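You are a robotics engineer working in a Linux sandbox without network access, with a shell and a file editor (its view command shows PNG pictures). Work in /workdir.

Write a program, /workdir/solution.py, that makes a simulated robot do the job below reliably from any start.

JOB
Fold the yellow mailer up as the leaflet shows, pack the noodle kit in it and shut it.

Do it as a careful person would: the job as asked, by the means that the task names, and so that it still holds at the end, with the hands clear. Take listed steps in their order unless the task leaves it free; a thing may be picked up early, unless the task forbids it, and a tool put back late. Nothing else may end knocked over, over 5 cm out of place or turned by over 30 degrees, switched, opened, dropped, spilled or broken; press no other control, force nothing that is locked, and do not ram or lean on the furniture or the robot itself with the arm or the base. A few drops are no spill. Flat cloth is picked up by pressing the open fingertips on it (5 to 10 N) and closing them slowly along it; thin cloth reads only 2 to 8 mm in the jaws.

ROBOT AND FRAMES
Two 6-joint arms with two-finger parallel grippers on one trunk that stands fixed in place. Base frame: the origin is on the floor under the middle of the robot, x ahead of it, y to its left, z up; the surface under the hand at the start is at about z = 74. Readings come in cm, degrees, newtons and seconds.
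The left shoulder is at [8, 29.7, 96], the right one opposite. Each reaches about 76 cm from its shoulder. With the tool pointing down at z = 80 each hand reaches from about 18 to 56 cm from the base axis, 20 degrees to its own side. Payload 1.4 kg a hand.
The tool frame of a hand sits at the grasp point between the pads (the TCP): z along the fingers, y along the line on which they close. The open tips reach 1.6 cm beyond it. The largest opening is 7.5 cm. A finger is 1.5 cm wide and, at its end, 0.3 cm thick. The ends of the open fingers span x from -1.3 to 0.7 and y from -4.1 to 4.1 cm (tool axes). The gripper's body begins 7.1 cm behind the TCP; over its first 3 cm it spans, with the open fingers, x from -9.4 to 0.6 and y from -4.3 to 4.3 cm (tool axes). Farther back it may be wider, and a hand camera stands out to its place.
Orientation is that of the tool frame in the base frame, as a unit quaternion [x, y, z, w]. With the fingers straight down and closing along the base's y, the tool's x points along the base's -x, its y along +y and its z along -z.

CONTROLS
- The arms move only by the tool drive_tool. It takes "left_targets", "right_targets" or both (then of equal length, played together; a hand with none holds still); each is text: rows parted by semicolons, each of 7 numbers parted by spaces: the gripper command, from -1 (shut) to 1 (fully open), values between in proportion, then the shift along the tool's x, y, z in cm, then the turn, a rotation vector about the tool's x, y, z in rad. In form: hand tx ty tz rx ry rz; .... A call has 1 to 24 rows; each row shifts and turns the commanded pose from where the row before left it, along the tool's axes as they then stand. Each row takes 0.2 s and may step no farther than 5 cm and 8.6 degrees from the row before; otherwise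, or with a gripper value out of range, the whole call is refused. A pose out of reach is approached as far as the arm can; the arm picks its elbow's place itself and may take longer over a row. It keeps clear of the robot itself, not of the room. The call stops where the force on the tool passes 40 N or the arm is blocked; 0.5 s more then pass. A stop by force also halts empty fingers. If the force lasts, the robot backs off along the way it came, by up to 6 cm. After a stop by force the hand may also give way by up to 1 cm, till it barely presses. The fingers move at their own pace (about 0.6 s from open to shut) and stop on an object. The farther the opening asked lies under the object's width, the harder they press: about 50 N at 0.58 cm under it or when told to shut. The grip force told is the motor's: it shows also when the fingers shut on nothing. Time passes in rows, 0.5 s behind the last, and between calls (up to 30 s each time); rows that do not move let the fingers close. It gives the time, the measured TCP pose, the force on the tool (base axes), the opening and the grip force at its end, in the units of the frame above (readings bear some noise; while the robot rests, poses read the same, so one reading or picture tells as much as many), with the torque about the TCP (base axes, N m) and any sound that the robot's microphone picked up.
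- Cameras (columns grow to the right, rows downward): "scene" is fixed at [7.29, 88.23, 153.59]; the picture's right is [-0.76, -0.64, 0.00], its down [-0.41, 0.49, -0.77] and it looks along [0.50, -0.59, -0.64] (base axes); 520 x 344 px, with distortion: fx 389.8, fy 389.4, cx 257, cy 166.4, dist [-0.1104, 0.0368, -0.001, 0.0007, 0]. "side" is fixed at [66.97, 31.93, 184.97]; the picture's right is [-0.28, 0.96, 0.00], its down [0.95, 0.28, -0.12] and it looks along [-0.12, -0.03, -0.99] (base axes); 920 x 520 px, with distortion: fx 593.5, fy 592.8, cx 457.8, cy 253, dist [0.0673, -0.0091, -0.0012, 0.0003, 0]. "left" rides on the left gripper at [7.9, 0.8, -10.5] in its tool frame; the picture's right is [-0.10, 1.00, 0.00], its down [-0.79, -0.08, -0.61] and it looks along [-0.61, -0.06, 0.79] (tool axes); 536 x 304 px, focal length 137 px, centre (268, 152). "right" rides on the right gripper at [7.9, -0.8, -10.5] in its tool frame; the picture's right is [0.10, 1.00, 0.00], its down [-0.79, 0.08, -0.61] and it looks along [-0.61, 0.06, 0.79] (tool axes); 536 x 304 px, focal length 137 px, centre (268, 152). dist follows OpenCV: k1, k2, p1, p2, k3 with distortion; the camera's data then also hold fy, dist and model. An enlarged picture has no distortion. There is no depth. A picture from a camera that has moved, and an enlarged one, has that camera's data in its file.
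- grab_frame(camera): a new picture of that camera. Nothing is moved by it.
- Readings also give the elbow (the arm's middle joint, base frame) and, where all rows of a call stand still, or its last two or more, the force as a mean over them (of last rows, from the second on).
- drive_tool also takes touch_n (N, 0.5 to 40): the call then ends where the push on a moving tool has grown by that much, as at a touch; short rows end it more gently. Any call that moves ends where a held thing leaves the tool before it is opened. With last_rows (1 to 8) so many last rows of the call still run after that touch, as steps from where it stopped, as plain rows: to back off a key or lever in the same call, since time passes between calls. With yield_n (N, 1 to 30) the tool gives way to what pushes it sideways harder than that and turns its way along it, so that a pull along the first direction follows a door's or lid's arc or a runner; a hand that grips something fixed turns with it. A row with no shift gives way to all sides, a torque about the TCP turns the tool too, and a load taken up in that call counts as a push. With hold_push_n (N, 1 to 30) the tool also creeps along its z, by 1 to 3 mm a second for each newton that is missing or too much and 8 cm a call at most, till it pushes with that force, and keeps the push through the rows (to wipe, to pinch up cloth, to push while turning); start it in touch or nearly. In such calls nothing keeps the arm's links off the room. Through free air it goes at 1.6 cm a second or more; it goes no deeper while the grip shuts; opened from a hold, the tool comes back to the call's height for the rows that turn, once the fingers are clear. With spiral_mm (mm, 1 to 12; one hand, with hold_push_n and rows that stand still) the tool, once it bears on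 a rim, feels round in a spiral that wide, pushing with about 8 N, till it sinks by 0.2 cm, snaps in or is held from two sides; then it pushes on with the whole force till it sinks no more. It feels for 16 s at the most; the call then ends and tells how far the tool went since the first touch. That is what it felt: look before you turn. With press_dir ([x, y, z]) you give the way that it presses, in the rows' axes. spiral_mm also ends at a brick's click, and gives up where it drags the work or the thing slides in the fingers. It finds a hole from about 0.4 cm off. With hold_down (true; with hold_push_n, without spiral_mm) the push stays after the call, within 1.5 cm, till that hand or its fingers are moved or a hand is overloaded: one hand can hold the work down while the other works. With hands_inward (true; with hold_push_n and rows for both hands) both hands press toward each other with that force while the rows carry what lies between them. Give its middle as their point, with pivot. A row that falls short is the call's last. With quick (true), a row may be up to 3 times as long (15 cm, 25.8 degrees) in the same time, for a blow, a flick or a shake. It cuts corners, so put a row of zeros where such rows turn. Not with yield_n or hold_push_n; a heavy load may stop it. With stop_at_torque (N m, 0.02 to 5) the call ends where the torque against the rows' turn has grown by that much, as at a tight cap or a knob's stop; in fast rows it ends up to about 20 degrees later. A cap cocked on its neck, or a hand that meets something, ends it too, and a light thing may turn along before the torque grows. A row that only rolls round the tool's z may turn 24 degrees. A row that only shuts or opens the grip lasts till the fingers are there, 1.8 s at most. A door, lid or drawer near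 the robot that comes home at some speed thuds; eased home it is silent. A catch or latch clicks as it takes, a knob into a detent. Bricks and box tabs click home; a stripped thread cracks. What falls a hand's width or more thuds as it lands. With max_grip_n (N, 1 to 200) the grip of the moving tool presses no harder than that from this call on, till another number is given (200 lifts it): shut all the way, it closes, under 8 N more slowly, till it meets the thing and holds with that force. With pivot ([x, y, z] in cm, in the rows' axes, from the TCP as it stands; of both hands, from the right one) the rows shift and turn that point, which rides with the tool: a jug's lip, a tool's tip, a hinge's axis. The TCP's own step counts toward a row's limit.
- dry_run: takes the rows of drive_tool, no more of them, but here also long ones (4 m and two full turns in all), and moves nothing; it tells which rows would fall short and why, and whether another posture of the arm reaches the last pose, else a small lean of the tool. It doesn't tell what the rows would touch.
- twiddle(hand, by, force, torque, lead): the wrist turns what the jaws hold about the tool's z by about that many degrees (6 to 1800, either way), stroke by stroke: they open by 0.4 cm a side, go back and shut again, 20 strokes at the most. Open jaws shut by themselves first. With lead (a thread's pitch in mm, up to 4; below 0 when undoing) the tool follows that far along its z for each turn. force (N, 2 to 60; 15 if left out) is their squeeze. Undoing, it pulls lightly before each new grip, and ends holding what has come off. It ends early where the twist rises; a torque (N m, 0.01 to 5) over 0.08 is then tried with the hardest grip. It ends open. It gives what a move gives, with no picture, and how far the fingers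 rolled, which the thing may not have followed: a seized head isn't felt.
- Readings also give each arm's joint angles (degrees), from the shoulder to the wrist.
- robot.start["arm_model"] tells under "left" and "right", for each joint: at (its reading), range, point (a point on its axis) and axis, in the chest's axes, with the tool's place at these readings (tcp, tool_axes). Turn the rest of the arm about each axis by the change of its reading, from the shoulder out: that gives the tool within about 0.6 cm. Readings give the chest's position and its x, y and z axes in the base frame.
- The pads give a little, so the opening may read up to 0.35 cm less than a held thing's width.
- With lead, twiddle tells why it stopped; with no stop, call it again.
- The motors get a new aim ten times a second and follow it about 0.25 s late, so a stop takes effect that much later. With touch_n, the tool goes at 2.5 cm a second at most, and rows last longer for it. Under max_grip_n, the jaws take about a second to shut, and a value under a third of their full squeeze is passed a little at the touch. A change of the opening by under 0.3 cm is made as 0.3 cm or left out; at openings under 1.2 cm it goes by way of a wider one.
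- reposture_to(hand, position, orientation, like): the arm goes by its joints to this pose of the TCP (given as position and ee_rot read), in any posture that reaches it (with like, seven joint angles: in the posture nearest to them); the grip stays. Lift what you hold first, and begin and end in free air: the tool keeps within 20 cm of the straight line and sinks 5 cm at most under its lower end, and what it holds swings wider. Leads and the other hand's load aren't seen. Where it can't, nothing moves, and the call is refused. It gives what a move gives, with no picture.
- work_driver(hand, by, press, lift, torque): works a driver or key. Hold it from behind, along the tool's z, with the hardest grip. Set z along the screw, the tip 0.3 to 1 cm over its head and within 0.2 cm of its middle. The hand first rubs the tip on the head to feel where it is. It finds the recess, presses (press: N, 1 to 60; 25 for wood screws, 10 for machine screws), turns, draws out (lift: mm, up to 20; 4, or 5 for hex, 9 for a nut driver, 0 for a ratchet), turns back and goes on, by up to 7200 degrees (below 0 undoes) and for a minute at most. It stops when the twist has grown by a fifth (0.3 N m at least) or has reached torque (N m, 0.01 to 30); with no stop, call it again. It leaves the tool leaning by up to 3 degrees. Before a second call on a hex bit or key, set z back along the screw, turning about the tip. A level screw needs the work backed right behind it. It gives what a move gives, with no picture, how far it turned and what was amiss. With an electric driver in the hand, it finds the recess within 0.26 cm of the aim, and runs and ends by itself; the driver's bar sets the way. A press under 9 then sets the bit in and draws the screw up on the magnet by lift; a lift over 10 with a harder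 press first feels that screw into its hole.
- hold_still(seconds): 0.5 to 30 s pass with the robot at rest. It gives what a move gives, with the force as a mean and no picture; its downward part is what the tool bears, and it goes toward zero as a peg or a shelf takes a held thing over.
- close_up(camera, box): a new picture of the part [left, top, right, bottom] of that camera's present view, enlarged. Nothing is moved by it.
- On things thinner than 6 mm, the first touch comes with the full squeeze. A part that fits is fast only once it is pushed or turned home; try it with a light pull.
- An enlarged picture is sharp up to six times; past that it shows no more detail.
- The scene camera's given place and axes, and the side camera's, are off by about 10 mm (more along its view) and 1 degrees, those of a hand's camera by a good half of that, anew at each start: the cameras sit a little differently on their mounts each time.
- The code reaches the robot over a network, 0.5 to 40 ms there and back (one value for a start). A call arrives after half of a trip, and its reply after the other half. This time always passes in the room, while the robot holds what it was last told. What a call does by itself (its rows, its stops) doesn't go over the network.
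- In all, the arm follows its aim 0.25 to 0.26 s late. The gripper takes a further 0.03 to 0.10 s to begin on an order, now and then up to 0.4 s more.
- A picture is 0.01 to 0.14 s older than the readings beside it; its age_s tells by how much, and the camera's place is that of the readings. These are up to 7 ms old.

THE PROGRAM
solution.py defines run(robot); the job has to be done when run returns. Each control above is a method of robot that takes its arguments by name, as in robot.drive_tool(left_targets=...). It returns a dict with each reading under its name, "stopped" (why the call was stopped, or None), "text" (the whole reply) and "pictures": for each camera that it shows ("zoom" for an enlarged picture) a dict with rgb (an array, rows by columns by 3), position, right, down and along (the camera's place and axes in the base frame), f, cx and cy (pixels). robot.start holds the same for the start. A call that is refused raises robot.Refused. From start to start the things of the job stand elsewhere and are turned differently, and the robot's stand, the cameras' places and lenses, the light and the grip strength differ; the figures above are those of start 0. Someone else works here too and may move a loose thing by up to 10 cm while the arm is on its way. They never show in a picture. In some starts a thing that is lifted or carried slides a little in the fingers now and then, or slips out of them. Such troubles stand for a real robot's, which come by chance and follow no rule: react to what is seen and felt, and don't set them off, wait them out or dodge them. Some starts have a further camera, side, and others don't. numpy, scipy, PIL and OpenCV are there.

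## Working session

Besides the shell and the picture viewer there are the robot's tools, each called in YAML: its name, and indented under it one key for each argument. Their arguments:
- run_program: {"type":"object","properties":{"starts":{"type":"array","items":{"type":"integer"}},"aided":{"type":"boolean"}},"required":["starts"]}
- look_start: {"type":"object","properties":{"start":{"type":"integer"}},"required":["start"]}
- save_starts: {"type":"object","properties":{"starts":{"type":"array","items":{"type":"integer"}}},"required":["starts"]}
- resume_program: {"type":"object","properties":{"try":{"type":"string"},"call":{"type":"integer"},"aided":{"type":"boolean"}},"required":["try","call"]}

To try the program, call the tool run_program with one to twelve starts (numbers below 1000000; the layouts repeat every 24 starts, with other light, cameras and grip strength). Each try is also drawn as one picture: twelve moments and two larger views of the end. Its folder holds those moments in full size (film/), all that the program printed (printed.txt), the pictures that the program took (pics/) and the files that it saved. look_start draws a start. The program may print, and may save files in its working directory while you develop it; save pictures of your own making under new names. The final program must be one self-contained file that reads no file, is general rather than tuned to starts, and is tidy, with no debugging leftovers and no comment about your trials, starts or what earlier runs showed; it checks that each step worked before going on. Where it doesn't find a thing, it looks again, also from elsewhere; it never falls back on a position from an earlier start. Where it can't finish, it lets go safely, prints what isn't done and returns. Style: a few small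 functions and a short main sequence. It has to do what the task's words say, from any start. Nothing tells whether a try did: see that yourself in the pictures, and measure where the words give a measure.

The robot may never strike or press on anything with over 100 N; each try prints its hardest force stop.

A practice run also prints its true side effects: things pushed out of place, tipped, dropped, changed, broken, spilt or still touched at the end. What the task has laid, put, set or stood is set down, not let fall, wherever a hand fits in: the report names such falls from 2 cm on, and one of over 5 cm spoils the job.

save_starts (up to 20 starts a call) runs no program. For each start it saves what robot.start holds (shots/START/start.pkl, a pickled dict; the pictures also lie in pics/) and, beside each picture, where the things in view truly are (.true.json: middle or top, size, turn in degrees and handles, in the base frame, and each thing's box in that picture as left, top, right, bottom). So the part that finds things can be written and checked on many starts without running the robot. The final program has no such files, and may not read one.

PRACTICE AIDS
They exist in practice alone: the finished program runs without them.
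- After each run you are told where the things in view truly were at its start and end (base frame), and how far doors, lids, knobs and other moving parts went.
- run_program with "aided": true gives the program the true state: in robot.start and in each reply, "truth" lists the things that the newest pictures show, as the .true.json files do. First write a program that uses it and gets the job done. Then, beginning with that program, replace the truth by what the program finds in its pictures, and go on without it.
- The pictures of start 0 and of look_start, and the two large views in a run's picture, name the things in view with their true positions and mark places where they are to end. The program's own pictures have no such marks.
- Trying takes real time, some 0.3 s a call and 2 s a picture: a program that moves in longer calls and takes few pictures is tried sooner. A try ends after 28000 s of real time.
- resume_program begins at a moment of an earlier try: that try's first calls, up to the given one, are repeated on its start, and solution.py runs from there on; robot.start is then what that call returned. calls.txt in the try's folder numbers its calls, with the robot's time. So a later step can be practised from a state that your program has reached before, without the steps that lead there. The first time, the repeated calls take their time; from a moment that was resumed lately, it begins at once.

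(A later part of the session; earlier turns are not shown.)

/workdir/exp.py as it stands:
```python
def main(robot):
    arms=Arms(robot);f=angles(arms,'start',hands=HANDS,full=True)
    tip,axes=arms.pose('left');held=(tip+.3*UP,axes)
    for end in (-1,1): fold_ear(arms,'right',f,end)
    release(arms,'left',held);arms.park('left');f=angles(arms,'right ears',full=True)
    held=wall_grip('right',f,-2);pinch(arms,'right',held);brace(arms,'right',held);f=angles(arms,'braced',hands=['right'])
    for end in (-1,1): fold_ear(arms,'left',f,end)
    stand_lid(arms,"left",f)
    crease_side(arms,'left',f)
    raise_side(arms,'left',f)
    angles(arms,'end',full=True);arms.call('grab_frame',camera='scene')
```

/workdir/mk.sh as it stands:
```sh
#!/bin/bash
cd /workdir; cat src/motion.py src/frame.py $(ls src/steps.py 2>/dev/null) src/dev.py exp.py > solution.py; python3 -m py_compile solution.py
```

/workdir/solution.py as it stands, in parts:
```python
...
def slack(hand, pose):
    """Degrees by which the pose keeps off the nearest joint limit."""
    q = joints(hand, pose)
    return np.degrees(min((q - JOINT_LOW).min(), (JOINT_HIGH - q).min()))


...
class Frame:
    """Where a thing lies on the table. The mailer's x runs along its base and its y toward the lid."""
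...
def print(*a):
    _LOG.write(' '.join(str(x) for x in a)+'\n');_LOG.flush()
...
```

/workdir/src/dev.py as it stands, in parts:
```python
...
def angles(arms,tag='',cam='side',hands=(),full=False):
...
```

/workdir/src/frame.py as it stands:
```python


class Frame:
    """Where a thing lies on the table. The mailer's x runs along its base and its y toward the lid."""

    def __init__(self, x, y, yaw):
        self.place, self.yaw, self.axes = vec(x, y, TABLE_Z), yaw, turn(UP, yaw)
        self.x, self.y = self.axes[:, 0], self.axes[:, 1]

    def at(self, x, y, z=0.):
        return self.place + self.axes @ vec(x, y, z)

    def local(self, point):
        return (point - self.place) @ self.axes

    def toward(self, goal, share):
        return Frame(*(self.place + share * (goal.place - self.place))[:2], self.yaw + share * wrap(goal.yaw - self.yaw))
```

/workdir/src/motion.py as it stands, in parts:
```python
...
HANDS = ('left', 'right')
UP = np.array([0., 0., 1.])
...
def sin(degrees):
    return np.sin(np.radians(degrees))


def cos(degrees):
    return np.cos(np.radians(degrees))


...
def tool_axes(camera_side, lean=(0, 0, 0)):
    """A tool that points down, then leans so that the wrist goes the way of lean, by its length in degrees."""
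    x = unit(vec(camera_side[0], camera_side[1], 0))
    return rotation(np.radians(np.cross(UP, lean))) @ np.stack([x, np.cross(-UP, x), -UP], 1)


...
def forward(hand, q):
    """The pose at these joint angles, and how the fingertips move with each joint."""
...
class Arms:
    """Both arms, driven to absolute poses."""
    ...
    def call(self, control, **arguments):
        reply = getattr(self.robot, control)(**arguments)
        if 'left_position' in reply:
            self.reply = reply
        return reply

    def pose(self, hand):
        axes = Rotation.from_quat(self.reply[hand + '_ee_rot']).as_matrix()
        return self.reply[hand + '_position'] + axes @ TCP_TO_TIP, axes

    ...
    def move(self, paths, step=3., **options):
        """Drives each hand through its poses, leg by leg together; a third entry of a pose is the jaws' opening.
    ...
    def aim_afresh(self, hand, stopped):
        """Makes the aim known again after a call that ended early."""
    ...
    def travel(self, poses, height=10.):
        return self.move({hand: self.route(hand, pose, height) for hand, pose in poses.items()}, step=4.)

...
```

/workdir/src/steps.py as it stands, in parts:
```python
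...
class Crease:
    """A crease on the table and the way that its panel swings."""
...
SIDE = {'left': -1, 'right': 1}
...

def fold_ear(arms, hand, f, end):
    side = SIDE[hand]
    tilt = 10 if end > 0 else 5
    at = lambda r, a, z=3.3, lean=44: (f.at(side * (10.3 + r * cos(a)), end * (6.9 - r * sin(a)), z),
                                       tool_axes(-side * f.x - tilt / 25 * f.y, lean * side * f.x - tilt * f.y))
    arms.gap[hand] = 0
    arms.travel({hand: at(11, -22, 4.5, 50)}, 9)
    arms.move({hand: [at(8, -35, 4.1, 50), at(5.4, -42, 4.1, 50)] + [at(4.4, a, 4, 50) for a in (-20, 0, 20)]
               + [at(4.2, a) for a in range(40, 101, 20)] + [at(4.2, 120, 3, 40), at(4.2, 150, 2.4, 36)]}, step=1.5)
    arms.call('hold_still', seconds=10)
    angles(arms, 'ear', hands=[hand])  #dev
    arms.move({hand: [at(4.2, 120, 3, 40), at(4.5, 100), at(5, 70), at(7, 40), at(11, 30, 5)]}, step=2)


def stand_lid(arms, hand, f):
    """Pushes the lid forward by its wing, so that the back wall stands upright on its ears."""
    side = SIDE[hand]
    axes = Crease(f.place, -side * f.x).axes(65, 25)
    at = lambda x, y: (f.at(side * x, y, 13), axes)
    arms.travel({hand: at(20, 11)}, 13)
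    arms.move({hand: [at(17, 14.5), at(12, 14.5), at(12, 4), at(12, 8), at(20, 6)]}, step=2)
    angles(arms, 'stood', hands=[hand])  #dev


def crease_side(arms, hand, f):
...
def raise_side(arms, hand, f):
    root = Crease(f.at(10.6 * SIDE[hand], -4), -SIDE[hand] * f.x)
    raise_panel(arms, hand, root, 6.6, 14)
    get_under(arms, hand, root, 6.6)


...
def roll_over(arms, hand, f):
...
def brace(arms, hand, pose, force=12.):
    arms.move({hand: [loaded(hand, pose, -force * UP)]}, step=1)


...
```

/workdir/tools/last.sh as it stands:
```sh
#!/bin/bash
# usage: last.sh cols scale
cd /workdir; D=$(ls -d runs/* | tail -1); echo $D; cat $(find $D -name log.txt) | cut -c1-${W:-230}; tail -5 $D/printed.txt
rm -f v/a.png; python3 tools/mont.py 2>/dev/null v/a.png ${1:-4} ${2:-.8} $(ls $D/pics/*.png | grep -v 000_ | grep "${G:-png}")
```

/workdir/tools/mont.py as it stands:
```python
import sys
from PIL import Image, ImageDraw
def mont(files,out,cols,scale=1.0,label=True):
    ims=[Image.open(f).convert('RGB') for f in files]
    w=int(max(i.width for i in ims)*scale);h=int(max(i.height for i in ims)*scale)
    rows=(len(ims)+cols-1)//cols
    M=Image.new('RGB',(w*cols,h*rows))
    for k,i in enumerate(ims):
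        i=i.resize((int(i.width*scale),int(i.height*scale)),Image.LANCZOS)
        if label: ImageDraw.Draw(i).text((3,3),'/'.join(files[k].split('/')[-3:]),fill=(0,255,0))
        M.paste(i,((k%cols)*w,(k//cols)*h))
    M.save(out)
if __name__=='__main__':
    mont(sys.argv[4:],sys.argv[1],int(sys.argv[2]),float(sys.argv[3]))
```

```bash
cd /workdir; G=scene tools/last.sh
```

```text
runs/062_start10
#1 start: M(40.8, 1.2, 74.1, -91.0, 0) BW=82 FW=87 LBE=-9 LFE=-36 RBE=-9 RFE=-28  | l tip(-3.3 -7.7 3.1) aim(-3.3 -7.7 3.1) F(-0 -1 15) w0.12 | r tip(31.3 -10.2 16.1) aim(31.3 -10.2 16.1) F(-0 0 -0)
#5 ear: RFE=146  | r tip(7.0 -4.7 2.2) aim(6.7 -4.8 2.4) F(0 1 0)
#10 ear: M(39.8, 2.3, 74.2, -91.0, 1) BW=109 FW=88 L=-8 RBE=10 RFE=87 RLW=-11 ROW=-2 RWT=2  | r tip(8.1 6.6 2.8) aim(7.7 5.8 2.4) F(5 2 2)
#14 right ears: M(39.2, 1.9, 74.1, -94.0, 0) BW=85 FW=90 L=-0 LFE=-36 RBE=0 RFE=87 RLW=-1 ROW=0 
#19 braced: M(39.8, 3.4, 74.1, -97.0, 0) BW=81 RFE=85  | r tip(6.8 -7.1 2.8) aim(7.7 -7.8 2.2) F(2 0 20) w0.14
#23 ear: M(39.7, 3.4, 74.1, -96.0, 0) LFE=155  | l tip(-7.6 -5.0 1.6) aim(-6.8 -4.6 2.4) F(-3 2 -1)
#28 ear: LBE=141 LFE=91  | l tip(-7.3 4.1 1.5) aim(-6.6 5.0 2.4) F(0 -0 -2)
#32 stood: BW=88 LBE=84 LLW=5  | l tip(-20.1 6.0 12.2) aim(-19.8 6.6 13.0) F(1 -2 0)
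#41 pried: LIW=8 LWT=8  | l tip(-22.6 -3.6 1.6) aim(-19.6 -2.4 1.8) F(-7 2 0)
#43 raised: LIW=37 LWT=11  | l tip(-20.8 -3.5 4.6) aim(-17.9 -2.5 5.1) F(-7 1 6)
#49 a162: M(38.5, -0.2, 74.1, -98.0, 0) FW=92 LIW=10 LWT=-6  | l tip(-22.5 -3.4 0.3) aim(-17.0 -2.4 1.1) F(-14 -0 2)
#51 creased: LIW=28 LWT=1  | l tip(-24.1 -3.4 3.4) aim(-23.4 -2.6 3.8) F(-0 -1 -0)
#58 pried: LIW=53  | l tip(-21.5 -4.7 2.2) aim(-17.6 -3.5 2.2) F(-8 0 9)
#60 raised: LIW=61 LOW=12 LWT=12  | l tip(-17.6 -4.5 5.1) aim(-16.6 -3.5 5.8) F(-1 1 -1)
#62 under: LIW=30 LOW=0 LWT=1  | l tip(-21.1 -4.6 0.8) aim(-20.4 -3.5 1.7) F(-1 0 -0)
#63 end: M(38.5, -0.4, 74.1, -98.0, 0) BW=87 FW=92 LBE=83 LFE=91 LIW=30 RFE=85 
```

```bash
cd /workdir; python3 - <<'EOF'
s=open('src/steps.py').read()
old=s[s.index('def fold_ear'):s.index('def stand_lid')]
new='''# An ear is swept by rows of (radius, angle, height, lean, roll); a back ear is pushed low, lest its wall tip forward.
EAR_SWEEP = {-1: [(11, -22, 4.5, 44, 76), (7.5, -35, 3.3, 44, 76), (5, -42, 3.3, 44, 76), (4.2, -20, 3.3, 44, 76), (4.2, 10, 3.3, 44, 76),
                  (4.2, 40, 3.3, 44, 76), (4.2, 70, 3.3, 44, 76)],
             1: [(11, -22, 4.5, 58, 0), (7.5, -38, 2.2, 58, 0), (5.6, -45, 1.8, 58, 0), (5, -20, 1.8, 58, 0), (4.8, 10, 1.8, 58, 0),
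                 (4.5, 40, 1.8, 55, 0), (4.3, 60, 2.2, 48, 20), (4.2, 80, 3, 44, 55)]}
EAR_OVERFOLD = [(4.2, 100, 3.3, 44, 74), (4.2, 120, 3, 40, 74), (4.2, 150, 2.4, 36, 74)]
EAR_RETREAT = [(4.2, 120, 3, 40, 74), (4.5, 100, 3.3, 44, 74), (5, 70, 3.3, 44, 74), (7, 40, 3.3, 44, 74), (11, 30, 5, 44, 74)]


def fold_ear(arms, hand, f, end):
    side = SIDE[hand]
    at = lambda r, a, z, lean, roll: (f.at(side * (10.3 + r * cos(a)), end * (6.9 - r * sin(a)), z),
                                      tool_axes(-side * f.x * sin(roll) - f.y * cos(roll), lean * side * f.x - (7 + 2 * end) * f.y * sin(roll)))
    arms.gap[hand] = 0
    arms.travel({hand: at(*EAR_SWEEP[end][0])}, 9)
    arms.move({hand: [at(*row) for row in EAR_SWEEP[end] + EAR_OVERFOLD]}, step=1.5)
    arms.call('hold_still', seconds=10)
    angles(arms, 'ear', hands=[hand])  #dev
    arms.move({hand: [at(*row) for row in EAR_RETREAT]}, step=2)


'''
s=s.replace(old,new)
open('src/steps.py','w').write(s)
s=open('src/dev.py').read()
s+='''
def sync(arms):
    for h in HANDS: arms.aim_afresh(h,None)
'''
open('src/dev.py','w').write(s)
s=open('exp.py').read()
s=s.replace("tip,axes=arms.pose('left');held=(tip+.3*UP,axes)","tip,axes=arms.pose('left');held=(tip+.2*UP,axes);sync(arms);brace(arms,'left',held);f=angles(arms,'braced',hands=['left'])")
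open('exp.py','w').write(s)
EOF
./mk.sh
```

```text
(no output)
```

resume_program:
  try: "runs/061_start10"
  call: 137
  aided: true

```text
start 10: the program ran to its end; ended at 290 s after 32 calls; force stops 0; side effects: kit front is still touched; picture: runs/063_start10/film.png
truly, at the start (base frame, cm): yellow mailer middle [37.1, 2.7, 74.1], turned -106.0 degrees; noodle kit middle [67.0, -23.2, 75.9], turned 130.0 degrees; yellow mailer inside top [37.5, 2.6, 74.2], turned -106.0 degrees; yellow mailer right inner wall middle [31.6, -16.9, 74.1], turned to 0.0 degrees (shut 90.0, open 0.0); yellow mailer right wall top middle [32.5, -13.7, 74.1], turned to 0.0 degrees (shut 90.0, open 0.0); yellow mailer right back ear middle [42.7, -12.7, 74.1], turned to 0.0 degrees (shut 90.0, open 0.0); yellow mailer right outer wall middle [33.4, -10.5, 74.1], turned to 0.0 degrees (shut 90.0, open 0.0); yellow mailer left front ear middle [31.5, 18.1, 74.1], turned to -0.0 degrees (shut 90.0, open 0.0); yellow mailer front wall middle [27.8, 5.3, 74.1], turned to 0.0 degrees (shut 90.0, open 0.0); yellow mailer left outer wall middle [40.8, 15.9, 74.1], turned to 0.0 degrees (shut 90.0, open 0.0); yellow mailer left wall top middle [41.7, 19.1, 74.1], turned to 0.0 degrees (shut 90.0, open 0.0); yellow mailer right lid wing middle [52.6, -14.3, 74.1], turned to 0.0 degrees (shut 90.0, open 0.0); yellow mailer left inner wall middle [42.6, 22.3, 74.1], turned to 0.0 degrees (shut 90.0, open 0.0); yellow mailer right front ear middle [24.3, -7.5, 74.1], turned to -0.0 degrees (shut 90.0, open 0.0); yellow mailer left back ear middle [49.9, 12.9, 74.1], turned to 0.0 degrees (shut 90.0, open 0.0); yellow mailer back wall middle [46.4, 0.1, 74.1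], turned to -0.0 degrees (shut 90.0, open 0.0)
truly, at the end (base frame, cm): yellow mailer middle [41.5, 0.3, 74.1], turned -95.0 degrees; noodle kit middle [67.1, -23.1, 75.9], turned 129.0 degrees; yellow mailer inside top [41.9, 0.2, 74.2], turned -95.0 degrees; yellow mailer right front ear middle [37.0, -9.9, 77.0], turned to 88.0 degrees (shut 90.0, open 0.0); yellow mailer front wall middle [34.9, 0.8, 77.2], turned to 90.2 degrees (shut 90.0, open 0.0); yellow mailer left back ear middle [50.3, 12.8, 76.9], turned to -8.7 degrees (shut 90.0, open 0.0); yellow mailer left inner wall middle [43.1, 20.5, 74.1], turned to -0.1 degrees (shut 90.0, open 0.0); yellow mailer left wall top middle [42.9, 17.2, 74.1], turned to 0.2 degrees (shut 90.0, open 0.0); yellow mailer right outer wall middle [40.3, -13.4, 74.1], turned to 0.4 degrees (shut 90.0, open 0.0); yellow mailer right back ear middle [45.0, -10.3, 77.7], turned to 91.8 degrees (shut 90.0, open 0.0); yellow mailer left outer wall middle [42.6, 13.9, 74.1], turned to 0.1 degrees (shut 90.0, open 0.0); yellow mailer right wall top middle [40.0, -16.7, 74.1], turned to -0.0 degrees (shut 90.0, open 0.0); yellow mailer left lid wing middle [52.1, 11.5, 86.7], turned to 0.3 degrees (shut 90.0, open 0.0); yellow mailer back wall middle [48.8, -0.4, 77.1], turned to 76.1 degrees (shut 90.0, open 0.0); yellow mailer right inner wall middle [39.8, -20.0, 74.2], turned to -0.0 degrees (shut 90.0, open 0.0); yellow mailer left front ear middle [38.7, 10.8, 77.0], turned to 90.3 degrees (shut 90.0, open 0.0)
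truly, parts that move: yellow mailer right inner wall turns from 90 (shut) to 0 (open) degrees: 0 at the start, 0 to 0 on the way, -0 at the end; yellow mailer right wall top turns from 90 (shut) to 0 (open) degrees: 0 at the start, 0 to 0 on the way, -0 at the end; yellow mailer right back ear turns from 90 (shut) to 0 (open) degrees: 0 at the start, -8.9 to 154.7 on the way, 91.8 at the end; yellow mailer right outer wall turns from 90 (shut) to 0 (open) degrees: 0 at the start, 0 to 0.7 on the way, 0.4 at the end; yellow mailer left front ear turns from 90 (shut) to 0 (open) degrees: -0 at the start, -36 to 152.9 on the way, 90.3 at the end; yellow mailer front wall turns from 90 (shut) to 0 (open) degrees: 0 at the start, 0 to 90.5 on the way, 90.2 at the end; yellow mailer left outer wall turns from 90 (shut) to 0 (open) degrees: 0 at the start, 0 to 0.2 on the way, 0.1 at the end; yellow mailer left wall top turns from 90 (shut) to 0 (open) degrees: 0 at the start, 0 to 0.2 on the way, 0.2 at the end
```

```bash
cd /workdir; G=scene tools/last.sh
```

```text
runs/063_start10
#1 start: M(40.8, 1.2, 74.1, -91.0, 0) BW=82 FW=87 LBE=-9 LFE=-36 RBE=-9 RFE=-28  | l tip(-3.3 -7.7 3.1) aim(-3.3 -7.7 3.1) F(-0 -1 15) w0.12 | r tip(31.3 -10.2 16.1) aim(31.3 -10.2 16.1) F(-0 0 -0)
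#5 braced:  | l tip(-3.2 -7.7 3.1) aim(-3.8 -8.7 2.4) F(-1 -1 15) w0.12
#9 ear: RFE=150  | r tip(6.7 -4.8 2.3) aim(6.7 -4.8 2.4) F(1 1 -0)
#15 ear: BW=77 RBE=155 RFE=89  | r tip(6.6 4.7 2.6) aim(6.7 4.8 2.4) F(0 -1 0)
#19 right ears: M(40.8, 1.2, 74.1, -91.0, 0) BW=76 FW=87 LFE=-36 RBE=92 RFE=89 
#24 braced: M(41.2, 0.9, 74.1, -93.0, 0) FW=90  | r tip(4.5 -6.9 2.7) aim(5.6 -8.0 2.1) F(-2 0 14) w0.14
#28 ear: M(41.5, 0.3, 74.1, -95.0, 0) LFE=153  | l tip(-7.4 -5.0 2.2) aim(-7.1 -5.4 2.4) F(-3 1 0)
  !slack left 5 -8 [ 7. 91. 14. 90. 57. 18.]
  !#30  left hand out of reach, approached as far as the arm can: row 15 (row 15: joint 4 at its end (1 is at the shoulder); short by 1.3 cm and 1.0 degrees)
#31 STOP: M(41.5, 0.3, 74.1, -95.0, 0) BW=76 FW=90 LBE=-9 LFE=90 RBE=92 RFE=88  | l tip(-21.9 11.9 3.9) aim(-20.3 -2.4 5.0) F(1 -2 -0) | r tip(4.5 -7.1 2.7) aim(5.3 -8.1 2.1) F(2 1 13) w0.14
TROUBLE stop
```

```bash
cd /workdir; python3 - <<'EOF'
s=open('src/steps.py').read()
s=s.replace("lean * side * f.x - (7 + 2 * end) * f.y * sin(roll)))","lean * side * f.x - (5 + 2 * end + 12 * cos(roll)) * f.y))")
s=s.replace("1: [(11, -22, 4.5, 58, 0), (7.5, -38, 2.2, 58, 0)","1: [(10, -24, 4.5, 58, 0), (7.5, -38, 2.2, 58, 0)")
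open('src/steps.py','w').write(s)
EOF
./mk.sh; python3 - <<'EOF'
import sys;sys.path.insert(0,'/workdir')
import os;os.chdir('/tmp')
from solution import *
import builtins
for cx,yaw in((38,-90),(41.5,-95),(43,-95)):
  f=Frame(cx,0,yaw)
  for hand in HANDS:
    side=SIDE[hand]
    for end in(-1,1):
        at = lambda r, a, z, lean, roll: (f.at(side * (10.3 + r * cos(a)), end * (6.9 - r * sin(a)), z),tool_axes(-side * f.x * sin(roll) - f.y * cos(roll), lean * side * f.x - (5 + 2 * end + 12 * cos(roll)) * f.y))
        builtins.print(cx,hand,end,[round(slack(hand,at(*r))) for r in EAR_SWEEP[end]+EAR_OVERFOLD])
    axes = Crease(f.place, -side * f.x).axes(65, 25)
    builtins.print('stand',[round(slack(hand,(f.at(side * x, y, 13), axes))) for x,y in((20,11),(17,14.5),(12,14.5))])
EOF
```

```text
38 left -1 [28, 23, 23, 27, 33, 37, 32, 28, 24, 19]
38 left 1 [29, 30, 32, 31, 31, 35, 43, 47, 28, 26, 23]
stand [26, 29, 34]
38 right -1 [28, 23, 23, 27, 33, 37, 32, 28, 24, 19]
38 right 1 [29, 30, 32, 31, 31, 35, 43, 47, 28, 26, 23]
stand [26, 29, 34]
41.5 left -1 [45, 40, 40, 44, 44, 44, 41, 37, 34, 29]
41.5 left 1 [28, 29, 30, 30, 29, 33, 41, 45, 36, 33, 30]
stand [25, 27, 31]
41.5 right -1 [26, 22, 23, 28, 31, 29, 25, 22, 18, 14]
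41.5 right 1 [30, 32, 34, 33, 33, 38, 45, 43, 23, 21, 19]
stand [29, 32, 37]
43 left -1 [45, 44, 44, 44, 44, 44, 41, 38, 34, 30]
43 left 1 [28, 29, 30, 30, 29, 33, 41, 45, 36, 33, 31]
stand [25, 27, 31]
43 right -1 [29, 25, 27, 30, 31, 29, 25, 22, 19, 15]
43 right 1 [30, 32, 34, 33, 33, 38, 45, 43, 23, 21, 19]
stand [29, 32, 37]
```

resume_program:
  try: "runs/061_start10"
  call: 137
  aided: true

```text
start 10: the program ran to its end; ended at 357 s after 72 calls; force stops 0; side effects: kit front is still touched; kit left roll is still touched; picture: runs/064_start10/film.png
truly, at the start (base frame, cm): yellow mailer middle [37.1, 2.7, 74.1], turned -106.0 degrees; noodle kit middle [67.0, -23.2, 75.9], turned 130.0 degrees; yellow mailer inside top [37.5, 2.6, 74.2], turned -106.0 degrees; yellow mailer right inner wall middle [31.6, -16.9, 74.1], turned to 0.0 degrees (shut 90.0, open 0.0); yellow mailer right wall top middle [32.5, -13.7, 74.1], turned to 0.0 degrees (shut 90.0, open 0.0); yellow mailer right back ear middle [42.7, -12.7, 74.1], turned to 0.0 degrees (shut 90.0, open 0.0); yellow mailer right outer wall middle [33.4, -10.5, 74.1], turned to 0.0 degrees (shut 90.0, open 0.0); yellow mailer left front ear middle [31.5, 18.1, 74.1], turned to -0.0 degrees (shut 90.0, open 0.0); yellow mailer front wall middle [27.8, 5.3, 74.1], turned to 0.0 degrees (shut 90.0, open 0.0); yellow mailer left outer wall middle [40.8, 15.9, 74.1], turned to 0.0 degrees (shut 90.0, open 0.0); yellow mailer left wall top middle [41.7, 19.1, 74.1], turned to 0.0 degrees (shut 90.0, open 0.0); yellow mailer right lid wing middle [52.6, -14.3, 74.1], turned to 0.0 degrees (shut 90.0, open 0.0); yellow mailer left inner wall middle [42.6, 22.3, 74.1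], turned to 0.0 degrees (shut 90.0, open 0.0); yellow mailer right front ear middle [24.3, -7.5, 74.1], turned to -0.0 degrees (shut 90.0, open 0.0); yellow mailer left back ear middle [49.9, 12.9, 74.1], turned to 0.0 degrees (shut 90.0, open 0.0); yellow mailer back wall middle [46.4, 0.1, 74.1], turned to -0.0 degrees (shut 90.0, open 0.0)
truly, at the end (base frame, cm): yellow mailer middle [41.4, 0.2, 74.1], turned -95.0 degrees; noodle kit middle [67.0, -23.2, 75.9], turned 130.0 degrees; yellow mailer inside top [41.8, 0.2, 74.2], turned -95.0 degrees; yellow mailer right front ear middle [36.9, -9.9, 77.0], turned to 88.3 degrees (shut 90.0, open 0.0); yellow mailer left outer wall middle [42.6, 13.6, 75.4], turned to 24.7 degrees (shut 90.0, open 0.0); yellow mailer left front ear middle [38.7, 10.8, 77.0], turned to 90.3 degrees (shut 90.0, open 0.0); yellow mailer left inner wall middle [42.8, 16.0, 79.8], turned to 79.9 degrees (shut 90.0, open 0.0); yellow mailer front wall middle [34.9, 0.8, 77.2], turned to 90.0 degrees (shut 90.0, open 0.0); yellow mailer right outer wall middle [40.3, -13.5, 74.1], turned to 0.3 degrees (shut 90.0, open 0.0); yellow mailer left back ear middle [49.2, 10.8, 78.2], turned to 71.8 degrees (shut 90.0, open 0.0); yellow mailer right wall top middle [40.0, -16.8, 74.1], turned to -0.0 degrees (shut 90.0, open 0.0); yellow mailer right back ear middle [47.2, -10.6, 78.3], turned to 91.5 degrees (shut 90.0, open 0.0); yellow mailer right inner wall middle [39.7, -20.0, 74.1], turned to -0.0 degrees (shut 90.0, open 0.0); yellow mailer back wall middle [50.2, -0.6, 76.3], turned to 44.1 degrees (shut 90.0, open 0.0); yellow mailer left lid wing middle [58.4, 10.9, 83.1], turned to 0.3 degrees (shut 90.0, open 0.0); yellow mailer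 right lid wing middle [56.3, -13.3, 83.1], turned to 0.3 degrees (shut 90.0, open 0.0)
truly, parts that move: yellow mailer right inner wall turns from 90 (shut) to 0 (open) degrees: 0 at the start, 0 to 0 on the way, -0 at the end; yellow mailer right wall top turns from 90 (shut) to 0 (open) degrees: 0 at the start, 0 to 0 on the way, -0 at the end; yellow mailer right back ear turns from 90 (shut) to 0 (open) degrees: 0 at the start, -8.9 to 154.5 on the way, 91.5 at the end; yellow mailer right outer wall turns from 90 (shut) to 0 (open) degrees: 0 at the start, 0 to 0.7 on the way, 0.3 at the end; yellow mailer left front ear turns from 90 (shut) to 0 (open) degrees: -0 at the start, -36 to 152.6 on the way, 90.3 at the end; yellow mailer front wall turns from 90 (shut) to 0 (open) degrees: 0 at the start, 0 to 90.3 on the way, 90 at the end; yellow mailer left outer wall turns from 90 (shut) to 0 (open) degrees: 0 at the start, -0.2 to 55 on the way, 24.7 at the end; yellow mailer left wall top turns from 90 (shut) to 0 (open) degrees: 0 at the start, 0 to 12.5 on the way, 0.1 at the end
```

```bash
cd /workdir; G=scene tools/last.sh
```

```text
runs/064_start10
#1 start: M(40.8, 1.2, 74.1, -91.0, 0) BW=82 FW=87 LBE=-9 LFE=-36 RBE=-9 RFE=-28  | l tip(-3.3 -7.7 3.1) aim(-3.3 -7.7 3.1) F(-0 -1 15) w0.12 | r tip(31.3 -10.2 16.1) aim(31.3 -10.2 16.1) F(-0 0 -0)
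#5 braced:  | l tip(-3.2 -7.7 3.1) aim(-3.8 -8.7 2.4) F(-1 0 16) w0.12
#9 ear: RFE=149  | r tip(6.7 -4.7 2.3) aim(6.7 -4.8 2.4) F(1 0 -1)
#15 ear: BW=77 RBE=154 RFE=89  | r tip(6.6 4.7 2.6) aim(6.7 4.8 2.4) F(0 0 1)
#19 right ears: M(40.8, 1.2, 74.1, -91.0, 0) BW=77 FW=87 LFE=-36 RBE=92 RFE=89 
#24 braced: M(41.2, 0.9, 74.1, -94.0, 0) FW=90  | r tip(4.6 -6.9 2.7) aim(5.7 -7.9 2.1) F(-1 -0 14) w0.14
#28 ear: M(41.5, 0.3, 74.1, -95.0, 0) LFE=153  | l tip(-7.4 -4.9 2.1) aim(-7.1 -5.3 2.4) F(-3 1 -0)
#34 ear: BW=38 LBE=122 LFE=90  | l tip(-7.2 4.2 2.5) aim(-7.3 4.3 2.4) F(-0 -2 0)
#38 stood: BW=43 LBE=72  | l tip(-20.8 5.3 12.9) aim(-20.7 5.3 13.0) F(-0 -1 -0)
#48 pried: LIW=9 LWT=9  | l tip(-22.5 -4.0 1.8) aim(-20.3 -3.7 1.8) F(-6 1 1)
#50 raised: LIW=45  | l tip(-20.3 -4.0 4.9) aim(-17.8 -3.7 5.1) F(-8 0 8)
#56 a162: LIW=156 LWT=12  | l tip(-13.3 -3.6 1.2) aim(-13.1 -3.6 1.1) F(-0 -0 2)
#58 creased: LIW=80 LWT=1  | l tip(-19.5 -3.8 3.8) aim(-19.5 -3.7 3.8) F(-0 1 0)
#66 pried: LIW=98 LOW=18 LWT=4  | l tip(-16.0 -5.1 2.1) aim(-14.3 -4.6 2.3) F(-5 0 -1)
#68 raised: LIW=81 LOW=55 LWT=0  | l tip(-13.3 -5.1 5.6) aim(-11.1 -4.5 5.9) F(-6 -1 7)
#70 under: LOW=25  | l tip(-14.9 -4.5 1.6) aim(-14.9 -4.5 1.8) F(-0 1 -0)
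#71 end: M(41.4, 0.2, 74.1, -95.0, 0) BW=44 FW=90 LBE=72 LFE=90 LIW=80 LOW=25 RBE=92 RFE=88 
```

```bash
cd /workdir; cat > exp.py <<'EOF'
def main(robot):
    arms=Arms(robot);f=angles(arms,'start',hands=HANDS,full=True)
    hand='left';end=1;side=-1;f=Frame(41.2,.9,-94)
    at = lambda r, a, z, lean, roll: (f.at(side * (10.3 + r * cos(a)), end * (6.9 - r * sin(a)), z),
                                      tool_axes(-side * f.x * sin(roll) - f.y * cos(roll), lean * side * f.x - (5 + 2 * end + 12 * cos(roll)) * f.y))
    arms.travel({hand: at(*EAR_SWEEP[end][0])}, 9)
    for row in EAR_SWEEP[end] + EAR_OVERFOLD:
        arms.move({hand: [at(*row)]}, step=1.5);angles(arms,str(row),hands=[hand],cam='scene')
EOF
./mk.sh; sed -n 163,172p runs/064_start10/calls.txt; cat tools/crop.py
```

```text
163 272.3 s drive_tool
164 282.9 s hold_still
165 282.9 s grab_frame
166 285.4 s drive_tool
167 289.2 s drive_tool
168 294.6 s drive_tool
169 295.7 s drive_tool
170 306.2 s hold_still
171 306.3 s grab_frame
172 308.8 s drive_tool
import sys,glob
from PIL import Image
# crop.py first last [l t size] : last run's scene pictures
D=sorted(glob.glob('/workdir/runs/*'))[-1]
fs=[f for f in sorted(glob.glob(D+'/pics/*scene.png')) if '000_' not in f]
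a,b=int(sys.argv[1]),int(sys.argv[2]);fs=fs[a:b or None]
l,t,s=map(int,sys.argv[3:6]) if len(sys.argv)>3 else (235,90,160)
S=330;W=Image.new('RGB',(4*S,((len(fs)+3)//4)*S))
for i,f in enumerate(fs):
    W.paste(Image.open(f).crop((l,t,l+s,t+s)).resize((S,S),Image.LANCZOS).point(lambda v:min(255,int(255*(v/255)**.6))),(i%4*S,i//4*S))
W.save('/workdir/v/b.png')
```

resume_program:
  try: "runs/064_start10"
  call: 166
  aided: true

```text
start 10: the program ran to its end; ended at 301 s after 24 calls; force stops 0; side effects: kit front is still touched; kit left back ear is still touched; picture: runs/065_start10/film.png
truly, at the start (base frame, cm): yellow mailer middle [37.1, 2.7, 74.1], turned -106.0 degrees; noodle kit middle [67.0, -23.2, 75.9], turned 130.0 degrees; yellow mailer inside top [37.5, 2.6, 74.2], turned -106.0 degrees; yellow mailer right inner wall middle [31.6, -16.9, 74.1], turned to 0.0 degrees (shut 90.0, open 0.0); yellow mailer right wall top middle [32.5, -13.7, 74.1], turned to 0.0 degrees (shut 90.0, open 0.0); yellow mailer right back ear middle [42.7, -12.7, 74.1], turned to 0.0 degrees (shut 90.0, open 0.0); yellow mailer right outer wall middle [33.4, -10.5, 74.1], turned to 0.0 degrees (shut 90.0, open 0.0); yellow mailer left front ear middle [31.5, 18.1, 74.1], turned to -0.0 degrees (shut 90.0, open 0.0); yellow mailer front wall middle [27.8, 5.3, 74.1], turned to 0.0 degrees (shut 90.0, open 0.0); yellow mailer left outer wall middle [40.8, 15.9, 74.1], turned to 0.0 degrees (shut 90.0, open 0.0); yellow mailer left wall top middle [41.7, 19.1, 74.1], turned to 0.0 degrees (shut 90.0, open 0.0); yellow mailer right lid wing middle [52.6, -14.3, 74.1], turned to 0.0 degrees (shut 90.0, open 0.0); yellow mailer left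 inner wall middle [42.6, 22.3, 74.1], turned to 0.0 degrees (shut 90.0, open 0.0); yellow mailer right front ear middle [24.3, -7.5, 74.1], turned to -0.0 degrees (shut 90.0, open 0.0); yellow mailer left back ear middle [49.9, 12.9, 74.1], turned to 0.0 degrees (shut 90.0, open 0.0); yellow mailer back wall middle [46.4, 0.1, 74.1], turned to -0.0 degrees (shut 90.0, open 0.0)
truly, at the end (base frame, cm): yellow mailer middle [41.5, 0.3, 74.1], turned -95.0 degrees; noodle kit middle [67.0, -23.2, 75.9], turned 130.0 degrees; yellow mailer inside top [41.9, 0.2, 74.2], turned -95.0 degrees; yellow mailer left back ear middle [47.7, 7.7, 77.3], turned to 145.2 degrees (shut 90.0, open 0.0); yellow mailer right front ear middle [37.0, -9.8, 77.0], turned to 88.4 degrees (shut 90.0, open 0.0); yellow mailer front wall middle [34.9, 0.8, 77.2], turned to 90.0 degrees (shut 90.0, open 0.0); yellow mailer left outer wall middle [42.7, 13.9, 74.1], turned to 0.1 degrees (shut 90.0, open 0.0); yellow mailer left front ear middle [38.7, 10.9, 77.0], turned to 90.3 degrees (shut 90.0, open 0.0); yellow mailer back wall middle [48.7, -0.4, 77.2], turned to 78.6 degrees (shut 90.0, open 0.0); yellow mailer left wall top middle [42.9, 17.2, 74.1], turned to 0.2 degrees (shut 90.0, open 0.0); yellow mailer right outer wall middle [40.3, -13.4, 74.1], turned to 0.3 degrees (shut 90.0, open 0.0); yellow mailer right back ear middle [44.9, -10.3, 77.6], turned to 91.6 degrees (shut 90.0, open 0.0); yellow mailer left lid wing middle [51.6, 11.5, 86.8], turned to 0.3 degrees (shut 90.0, open 0.0); yellow mailer left inner wall middle [43.2, 20.5, 74.1], turned to -0.1 degrees (shut 90.0, open 0.0); yellow mailer right wall top middle [40.0, -16.7, 74.1], turned to -0.0 degrees (shut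 90.0, open 0.0); yellow mailer lid middle [50.5, -0.5, 86.6], turned to 0.1 degrees (shut 90.0, open 0.0)
truly, parts that move: yellow mailer right inner wall turns from 90 (shut) to 0 (open) degrees: 0 at the start, 0 to 0 on the way, -0 at the end; yellow mailer right wall top turns from 90 (shut) to 0 (open) degrees: 0 at the start, 0 to 0 on the way, -0 at the end; yellow mailer right back ear turns from 90 (shut) to 0 (open) degrees: 0 at the start, -8.9 to 154.5 on the way, 91.6 at the end; yellow mailer right outer wall turns from 90 (shut) to 0 (open) degrees: 0 at the start, 0 to 0.7 on the way, 0.3 at the end; yellow mailer left front ear turns from 90 (shut) to 0 (open) degrees: -0 at the start, -36 to 152.6 on the way, 90.3 at the end; yellow mailer front wall turns from 90 (shut) to 0 (open) degrees: 0 at the start, 0 to 90.3 on the way, 90 at the end; yellow mailer left outer wall turns from 90 (shut) to 0 (open) degrees: 0 at the start, 0 to 0.2 on the way, 0.1 at the end; yellow mailer left wall top turns from 90 (shut) to 0 (open) degrees: 0 at the start, 0 to 0.2 on the way, 0.2 at the end
```

```bash
cd /workdir; G=scene tools/last.sh; python3 tools/crop.py 2 10 235 90 150
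```

```text
runs/065_start10
#1 start: M(41.5, 0.3, 74.1, -95.0, 0) BW=76 FW=90 LBE=-9 LFE=90 RBE=92 RFE=88  | l tip(-20.6 -2.0 4.9) aim(-20.6 -2.0 4.9) F(2 -1 -0) | r tip(4.4 -7.1 2.7) aim(4.4 -7.1 2.7) F(1 0 15) w0.14
#4 (10, -24, 4.5, 58, 0):  | l tip(-20.1 10.2 4.7) aim(-20.2 10.3 4.5) F(0 -1 0)
#6 (7.5, -38, 2.2, 58, 0):  | l tip(-16.6 10.9 2.5) aim(-17.0 10.9 2.2) F(-1 2 1)
#8 (5.6, -45, 1.8, 58, 0):  | l tip(-14.5 10.0 1.7) aim(-15.0 10.3 1.8) F(-1 2 -1)
#10 (5, -20, 1.8, 58, 0): LBE=2  | l tip(-15.2 7.8 1.7) aim(-15.7 8.0 1.8) F(-0 1 -1)
#12 (4.8, 10, 1.8, 58, 0): BW=80 LBE=20  | l tip(-15.3 5.4 1.7) aim(-15.7 5.5 1.8) F(0 2 -2)
#14 (4.5, 40, 1.8, 55, 0): LBE=44  | l tip(-14.1 3.4 1.9) aim(-14.4 3.4 1.8) F(-0 0 -1)
#16 (4.3, 60, 2.2, 48, 20): LBE=62  | l tip(-12.8 2.7 2.1) aim(-13.1 2.6 2.2) F(-0 1 -1)
#18 (4.2, 80, 3, 44, 55): LBE=82  | l tip(-11.4 2.1 3.0) aim(-11.6 2.2 3.0) F(-1 -0 -1)
#20 (4.2, 100, 3.3, 44, 74): LBE=98  | l tip(-10.0 2.2 3.3) aim(-10.2 2.2 3.3) F(-1 1 -0)
#22 (4.2, 120, 3, 40, 74): LBE=116  | l tip(-8.5 2.4 2.9) aim(-8.8 2.8 3.0) F(-0 0 -0)
#24 (4.2, 150, 2.4, 36, 74): LBE=145  | l tip(-7.0 4.2 2.5) aim(-7.3 4.3 2.4) F(-0 -2 1)
```

View /workdir/v/b.png

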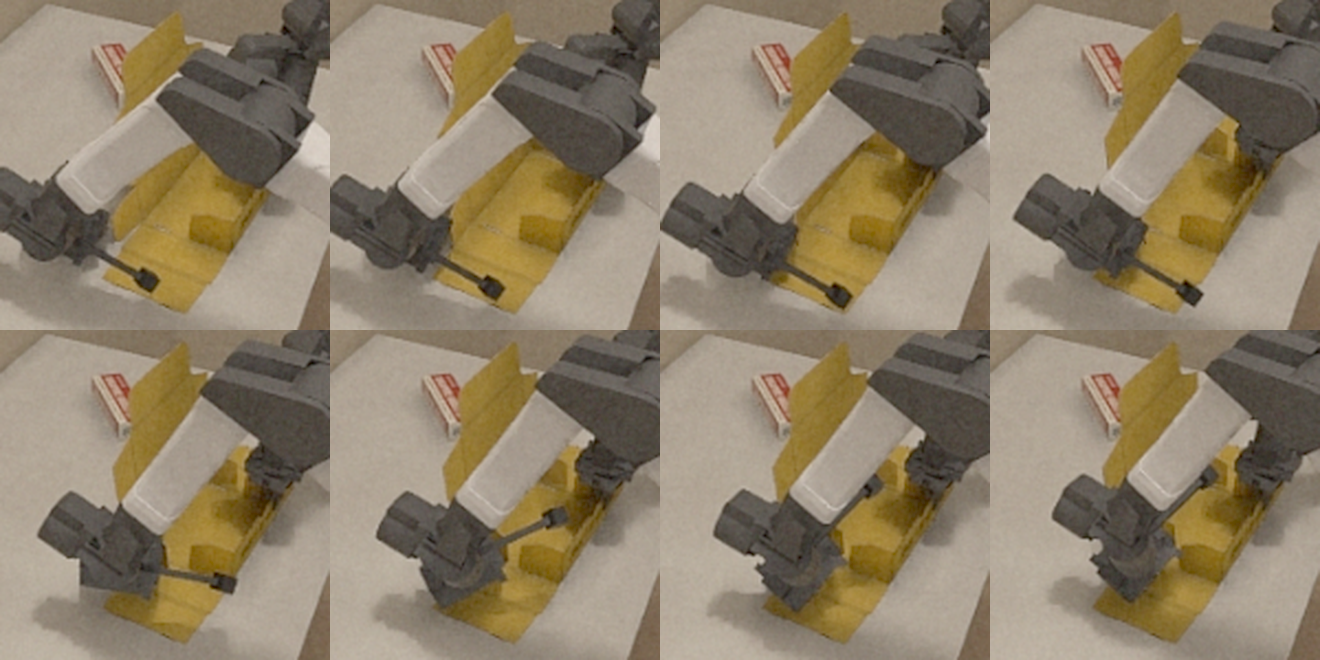

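```bash
cd /workdir; python3 - <<'EOF'
s=open('src/steps.py').read()
old=s[s.index("             1: [(10, -24"):s.index("EAR_OVERFOLD =")]
s=s.replace(old,"""             1: [(10, -24, 4.5, 58, 0), (7.5, -38, 2.5, 58, 0), (5.6, -45, 2.4, 58, 0), (5, -20, 2.4, 58, 0), (4.8, 10, 2.5, 58, 0),
                 (4.5, 40, 3.2, 55, 0), (4.3, 60, 3.5, 48, 20), (4.2, 80, 3.5, 44, 55)]}
""").replace("(4.2, 120, 3, 40, 74), (4.2, 150, 2.4, 36, 74)]","(4.2, 120, 3.2, 40, 74), (4.2, 150, 2.8, 36, 74)]")
open('src/steps.py','w').write(s)
EOF
cat > exp.py <<'EOF'
def main(robot):
    arms=Arms(robot);f=angles(arms,'start',hands=HANDS,full=True)
    tip,axes=arms.pose('right');held=(tip+.2*UP,axes);sync(arms);brace(arms,'right',held);f=angles(arms,'braced',hands=['right'])
    fold_ear(arms,'left',f,1)
    stand_lid(arms,"left",f)
    crease_side(arms,'left',f)
    raise_side(arms,'left',f)
    f=angles(arms,'raised',full=True)
    roll_over(arms,'left',f)
    angles(arms,'end',full=True);arms.call('grab_frame',camera='scene')
EOF
./mk.sh
```

```text
(no output)
```

resume_program:
  try: "runs/064_start10"
  call: 166
  aided: true

```text
start 10: the program ran to its end; ended at 374 s after 74 calls; force stops 0; side effects: kit front is still touched; kit left side is still touched; kit left inner is still touched; picture: runs/066_start10/film.png
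truly, at the start (base frame, cm): yellow mailer middle [37.1, 2.7, 74.1], turned -106.0 degrees; noodle kit middle [67.0, -23.2, 75.9], turned 130.0 degrees; yellow mailer inside top [37.5, 2.6, 74.2], turned -106.0 degrees; yellow mailer right inner wall middle [31.6, -16.9, 74.1], turned to 0.0 degrees (shut 90.0, open 0.0); yellow mailer right wall top middle [32.5, -13.7, 74.1], turned to 0.0 degrees (shut 90.0, open 0.0); yellow mailer right back ear middle [42.7, -12.7, 74.1], turned to 0.0 degrees (shut 90.0, open 0.0); yellow mailer right outer wall middle [33.4, -10.5, 74.1], turned to 0.0 degrees (shut 90.0, open 0.0); yellow mailer left front ear middle [31.5, 18.1, 74.1], turned to -0.0 degrees (shut 90.0, open 0.0); yellow mailer front wall middle [27.8, 5.3, 74.1], turned to 0.0 degrees (shut 90.0, open 0.0); yellow mailer left outer wall middle [40.8, 15.9, 74.1], turned to 0.0 degrees (shut 90.0, open 0.0); yellow mailer left wall top middle [41.7, 19.1, 74.1], turned to 0.0 degrees (shut 90.0, open 0.0); yellow mailer right lid wing middle [52.6, -14.3, 74.1], turned to 0.0 degrees (shut 90.0, open 0.0); yellow mailer left inner wall middle [42.6, 22.3, 74.1], turned to 0.0 degrees (shut 90.0, open 0.0); yellow mailer right front ear middle [24.3, -7.5, 74.1], turned to -0.0 degrees (shut 90.0, open 0.0); yellow mailer left back ear middle [49.9, 12.9, 74.1], turned to 0.0 degrees (shut 90.0, open 0.0); yellow mailer back wall middle [46.4, 0.1, 74.1], turned to -0.0 degrees (shut 90.0, open 0.0)
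truly, at the end (base frame, cm): yellow mailer middle [41.3, -0.1, 74.1], turned -95.0 degrees; noodle kit middle [67.0, -23.2, 75.9], turned 130.0 degrees; yellow mailer inside top [41.7, -0.2, 74.2], turned -95.0 degrees; yellow mailer left front ear middle [38.6, 10.5, 77.0], turned to 90.0 degrees (shut 90.0, open 0.0); yellow mailer left inner wall middle [42.2, 10.0, 77.5], turned to 125.4 degrees (shut 90.0, open 0.0); yellow mailer left outer wall middle [42.3, 10.4, 77.2], turned to 90.4 degrees (shut 90.0, open 0.0); yellow mailer left wall top middle [42.3, 10.2, 80.4], turned to 54.2 degrees (shut 90.0, open 0.0); yellow mailer right front ear middle [36.8, -10.2, 77.1], turned to 88.3 degrees (shut 90.0, open 0.0); yellow mailer front wall middle [34.8, 0.5, 77.2], turned to 90.0 degrees (shut 90.0, open 0.0); yellow mailer left back ear middle [46.1, 9.8, 77.3], turned to 90.0 degrees (shut 90.0, open 0.0); yellow mailer right outer wall middle [40.1, -13.8, 74.1], turned to 0.3 degrees (shut 90.0, open 0.0); yellow mailer right back ear middle [44.3, -10.7, 77.3], turned to 91.5 degrees (shut 90.0, open 0.0); yellow mailer right wall top middle [39.8, -17.1, 74.1], turned to -0.0 degrees (shut 90.0, open 0.0); yellow mailer left lid wing middle [49.7, 11.3, 87.0], turned to 3.8 degrees (shut 90.0, open 0.0); yellow mailer back wall middle [48.2, -0.7, 77.2], turned to 85.2 degrees (shut 90.0, open 0.0); yellow mailer right inner wall middle [39.5, -20.4, 74.1], turned to -0.0 degrees (shut 90.0, open 0.0)
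truly, parts that move: yellow mailer right inner wall turns from 90 (shut) to 0 (open) degrees: 0 at the start, 0 to 0 on the way, -0 at the end; yellow mailer right wall top turns from 90 (shut) to 0 (open) degrees: 0 at the start, 0 to 0 on the way, -0 at the end; yellow mailer right back ear turns from 90 (shut) to 0 (open) degrees: 0 at the start, 0 to 91.6 on the way, 91.5 at the end; yellow mailer right outer wall turns from 90 (shut) to 0 (open) degrees: 0 at the start, 0 to 0.3 on the way, 0.3 at the end; yellow mailer left front ear turns from 90 (shut) to 0 (open) degrees: -0 at the start, -0 to 90.3 on the way, 90 at the end; yellow mailer front wall turns from 90 (shut) to 0 (open) degrees: 0 at the start, 0 to 90.4 on the way, 90 at the end; yellow mailer left outer wall turns from 90 (shut) to 0 (open) degrees: 0 at the start, -0.1 to 90.5 on the way, 90.4 at the end; yellow mailer left wall top turns from 90 (shut) to 0 (open) degrees: 0 at the start, 0 to 54.2 on the way, 54.2 at the end
```

```bash
cd /workdir; G=scene tools/last.sh
```

```text
runs/066_start10
#1 start: M(41.5, 0.3, 74.1, -95.0, 0) BW=76 FW=90 LBE=-9 LFE=90 RBE=92 RFE=88  | l tip(-20.6 -2.0 4.9) aim(-20.6 -2.0 4.9) F(2 -1 -0) | r tip(4.4 -7.1 2.7) aim(4.4 -7.1 2.7) F(1 0 15) w0.14
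#5 braced:  | r tip(4.5 -7.1 2.7) aim(5.6 -8.0 1.8) F(-2 1 15) w0.14
#10 ear: LBE=151  | l tip(-6.6 4.7 2.9) aim(-6.8 4.8 2.8) F(-0 0 -0)
#14 stood: BW=88 LBE=90 LLW=4  | l tip(-19.9 6.2 12.8) aim(-20.0 6.1 13.0) F(0 -1 -1)
#24 pried: LIW=10 LWT=9  | l tip(-22.4 -3.0 1.9) aim(-19.9 -2.9 1.8) F(-6 2 2)
#26 raised: M(41.4, 0.0, 74.1, -95.0, 0) LIW=45  | l tip(-20.2 -2.9 5.0) aim(-17.8 -2.9 5.1) F(-6 0 6)
  !#31  the left forearm leant on something, up to 5 N
#32 a162: LIW=156  | l tip(-13.1 -2.7 1.4) aim(-13.1 -2.9 1.2) F(1 -2 2)
#34 creased: LIW=80 LWT=1  | l tip(-19.5 -2.8 3.9) aim(-19.5 -2.9 3.8) F(-0 0 0)
#41 pried: LIW=100 LOW=20 LWT=4  | l tip(-15.9 -4.3 2.3) aim(-14.0 -3.9 2.4) F(-6 1 0)
#43 raised: LIW=81 LOW=58 LWT=0  | l tip(-13.0 -4.3 5.8) aim(-11.0 -3.9 6.0) F(-6 -1 8)
#45 under: LOW=26  | l tip(-14.8 -3.9 1.8) aim(-14.7 -3.8 1.9) F(-0 1 -1)
#46 raised: M(41.3, 0.0, 74.1, -95.0, 0) BW=87 FW=90 LBE=90 LFE=90 LIW=80 LLW=4 LOW=26 RBE=92 RFE=88 
#50 (3.2, 4.2, 5.3, 64): LIW=84 LOW=60  | l tip(-12.7 -2.9 6.4) aim(-12.6 -3.0 6.6) F(-0 2 -1) w5.27
#52 (1.5, 4.8, 5.5, 64): LOW=65  | l tip(-11.0 -3.0 7.0) aim(-10.9 -3.0 7.3) F(-1 2 -0) w5.57
#54 (0, 5, 5.8, 60): LIW=82 LOW=83  | l tip(-9.4 -3.1 7.2) aim(-9.2 -3.0 7.5) F(-1 2 -1) w5.88
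#56 (-1.1, 4.8, 5.8, 56): L=2 LOW=90  | l tip(-8.4 -2.8 6.6) aim(-7.9 -3.0 7.2) F(-6 -1 1) w5.88
#58 (-1.3, 4.6, 5.4, 45): LIW=93 LWT=3  | l tip(-8.1 -2.7 6.0) aim(-7.5 -3.1 6.5) F(-4 1 -0) w5.25
#60 (-1.3, 4.4, 4.4, 36): M(41.4, -0.1, 74.2, -95.0, 1) LIW=111  | l tip(-8.1 -2.6 5.4) aim(-7.6 -3.1 5.7) F(-3 0 -1) w4.18
#62 (-1.2, 4.2, 3.6, 26): M(41.3, -0.1, 74.1, -95.0, 0) BW=85 LIW=122 LOW=89  | l tip(-8.1 -2.7 5.0) aim(-7.9 -3.0 5.0) F(-0 3 -0) w3.66
#64 (-1, 3.8, 2.8, 16): LIW=136 LWT=6  | l tip(-8.3 -2.8 4.3) aim(-8.4 -3.0 4.2) F(-1 -2 1) w2.72
#66 (-0.8, 3.4, 1.8, 8): LIW=138 LOW=90 LWT=19  | l tip(-8.6 -2.7 3.8) aim(-9.0 -3.0 3.5) F(-1 -1 3) w1.79
#68 (-0.5, 3, 0, 0): LIW=128 LWT=52  | l tip(-9.4 -2.7 3.4) aim(-10.2 -3.0 3.0) F(-1 -2 7) w0.55
#70 (-0.1, 2.4, 0, 0): LIW=126 LWT=54  | l tip(-9.4 -2.7 3.2) aim(-10.6 -3.0 2.4) F(1 -3 19) w0.55
#72 (0, 1.8, 0, 0):  | l tip(-9.6 -2.9 2.9) aim(-10.7 -3.0 1.8) F(3 -4 28) w0.55
#73 end: M(41.3, -0.1, 74.1, -95.0, 0) BW=85 FW=90 LBE=90 LFE=90 LIW=125 LLW=4 LOW=90 LWT=54 RBE=92 RFE=88 
```

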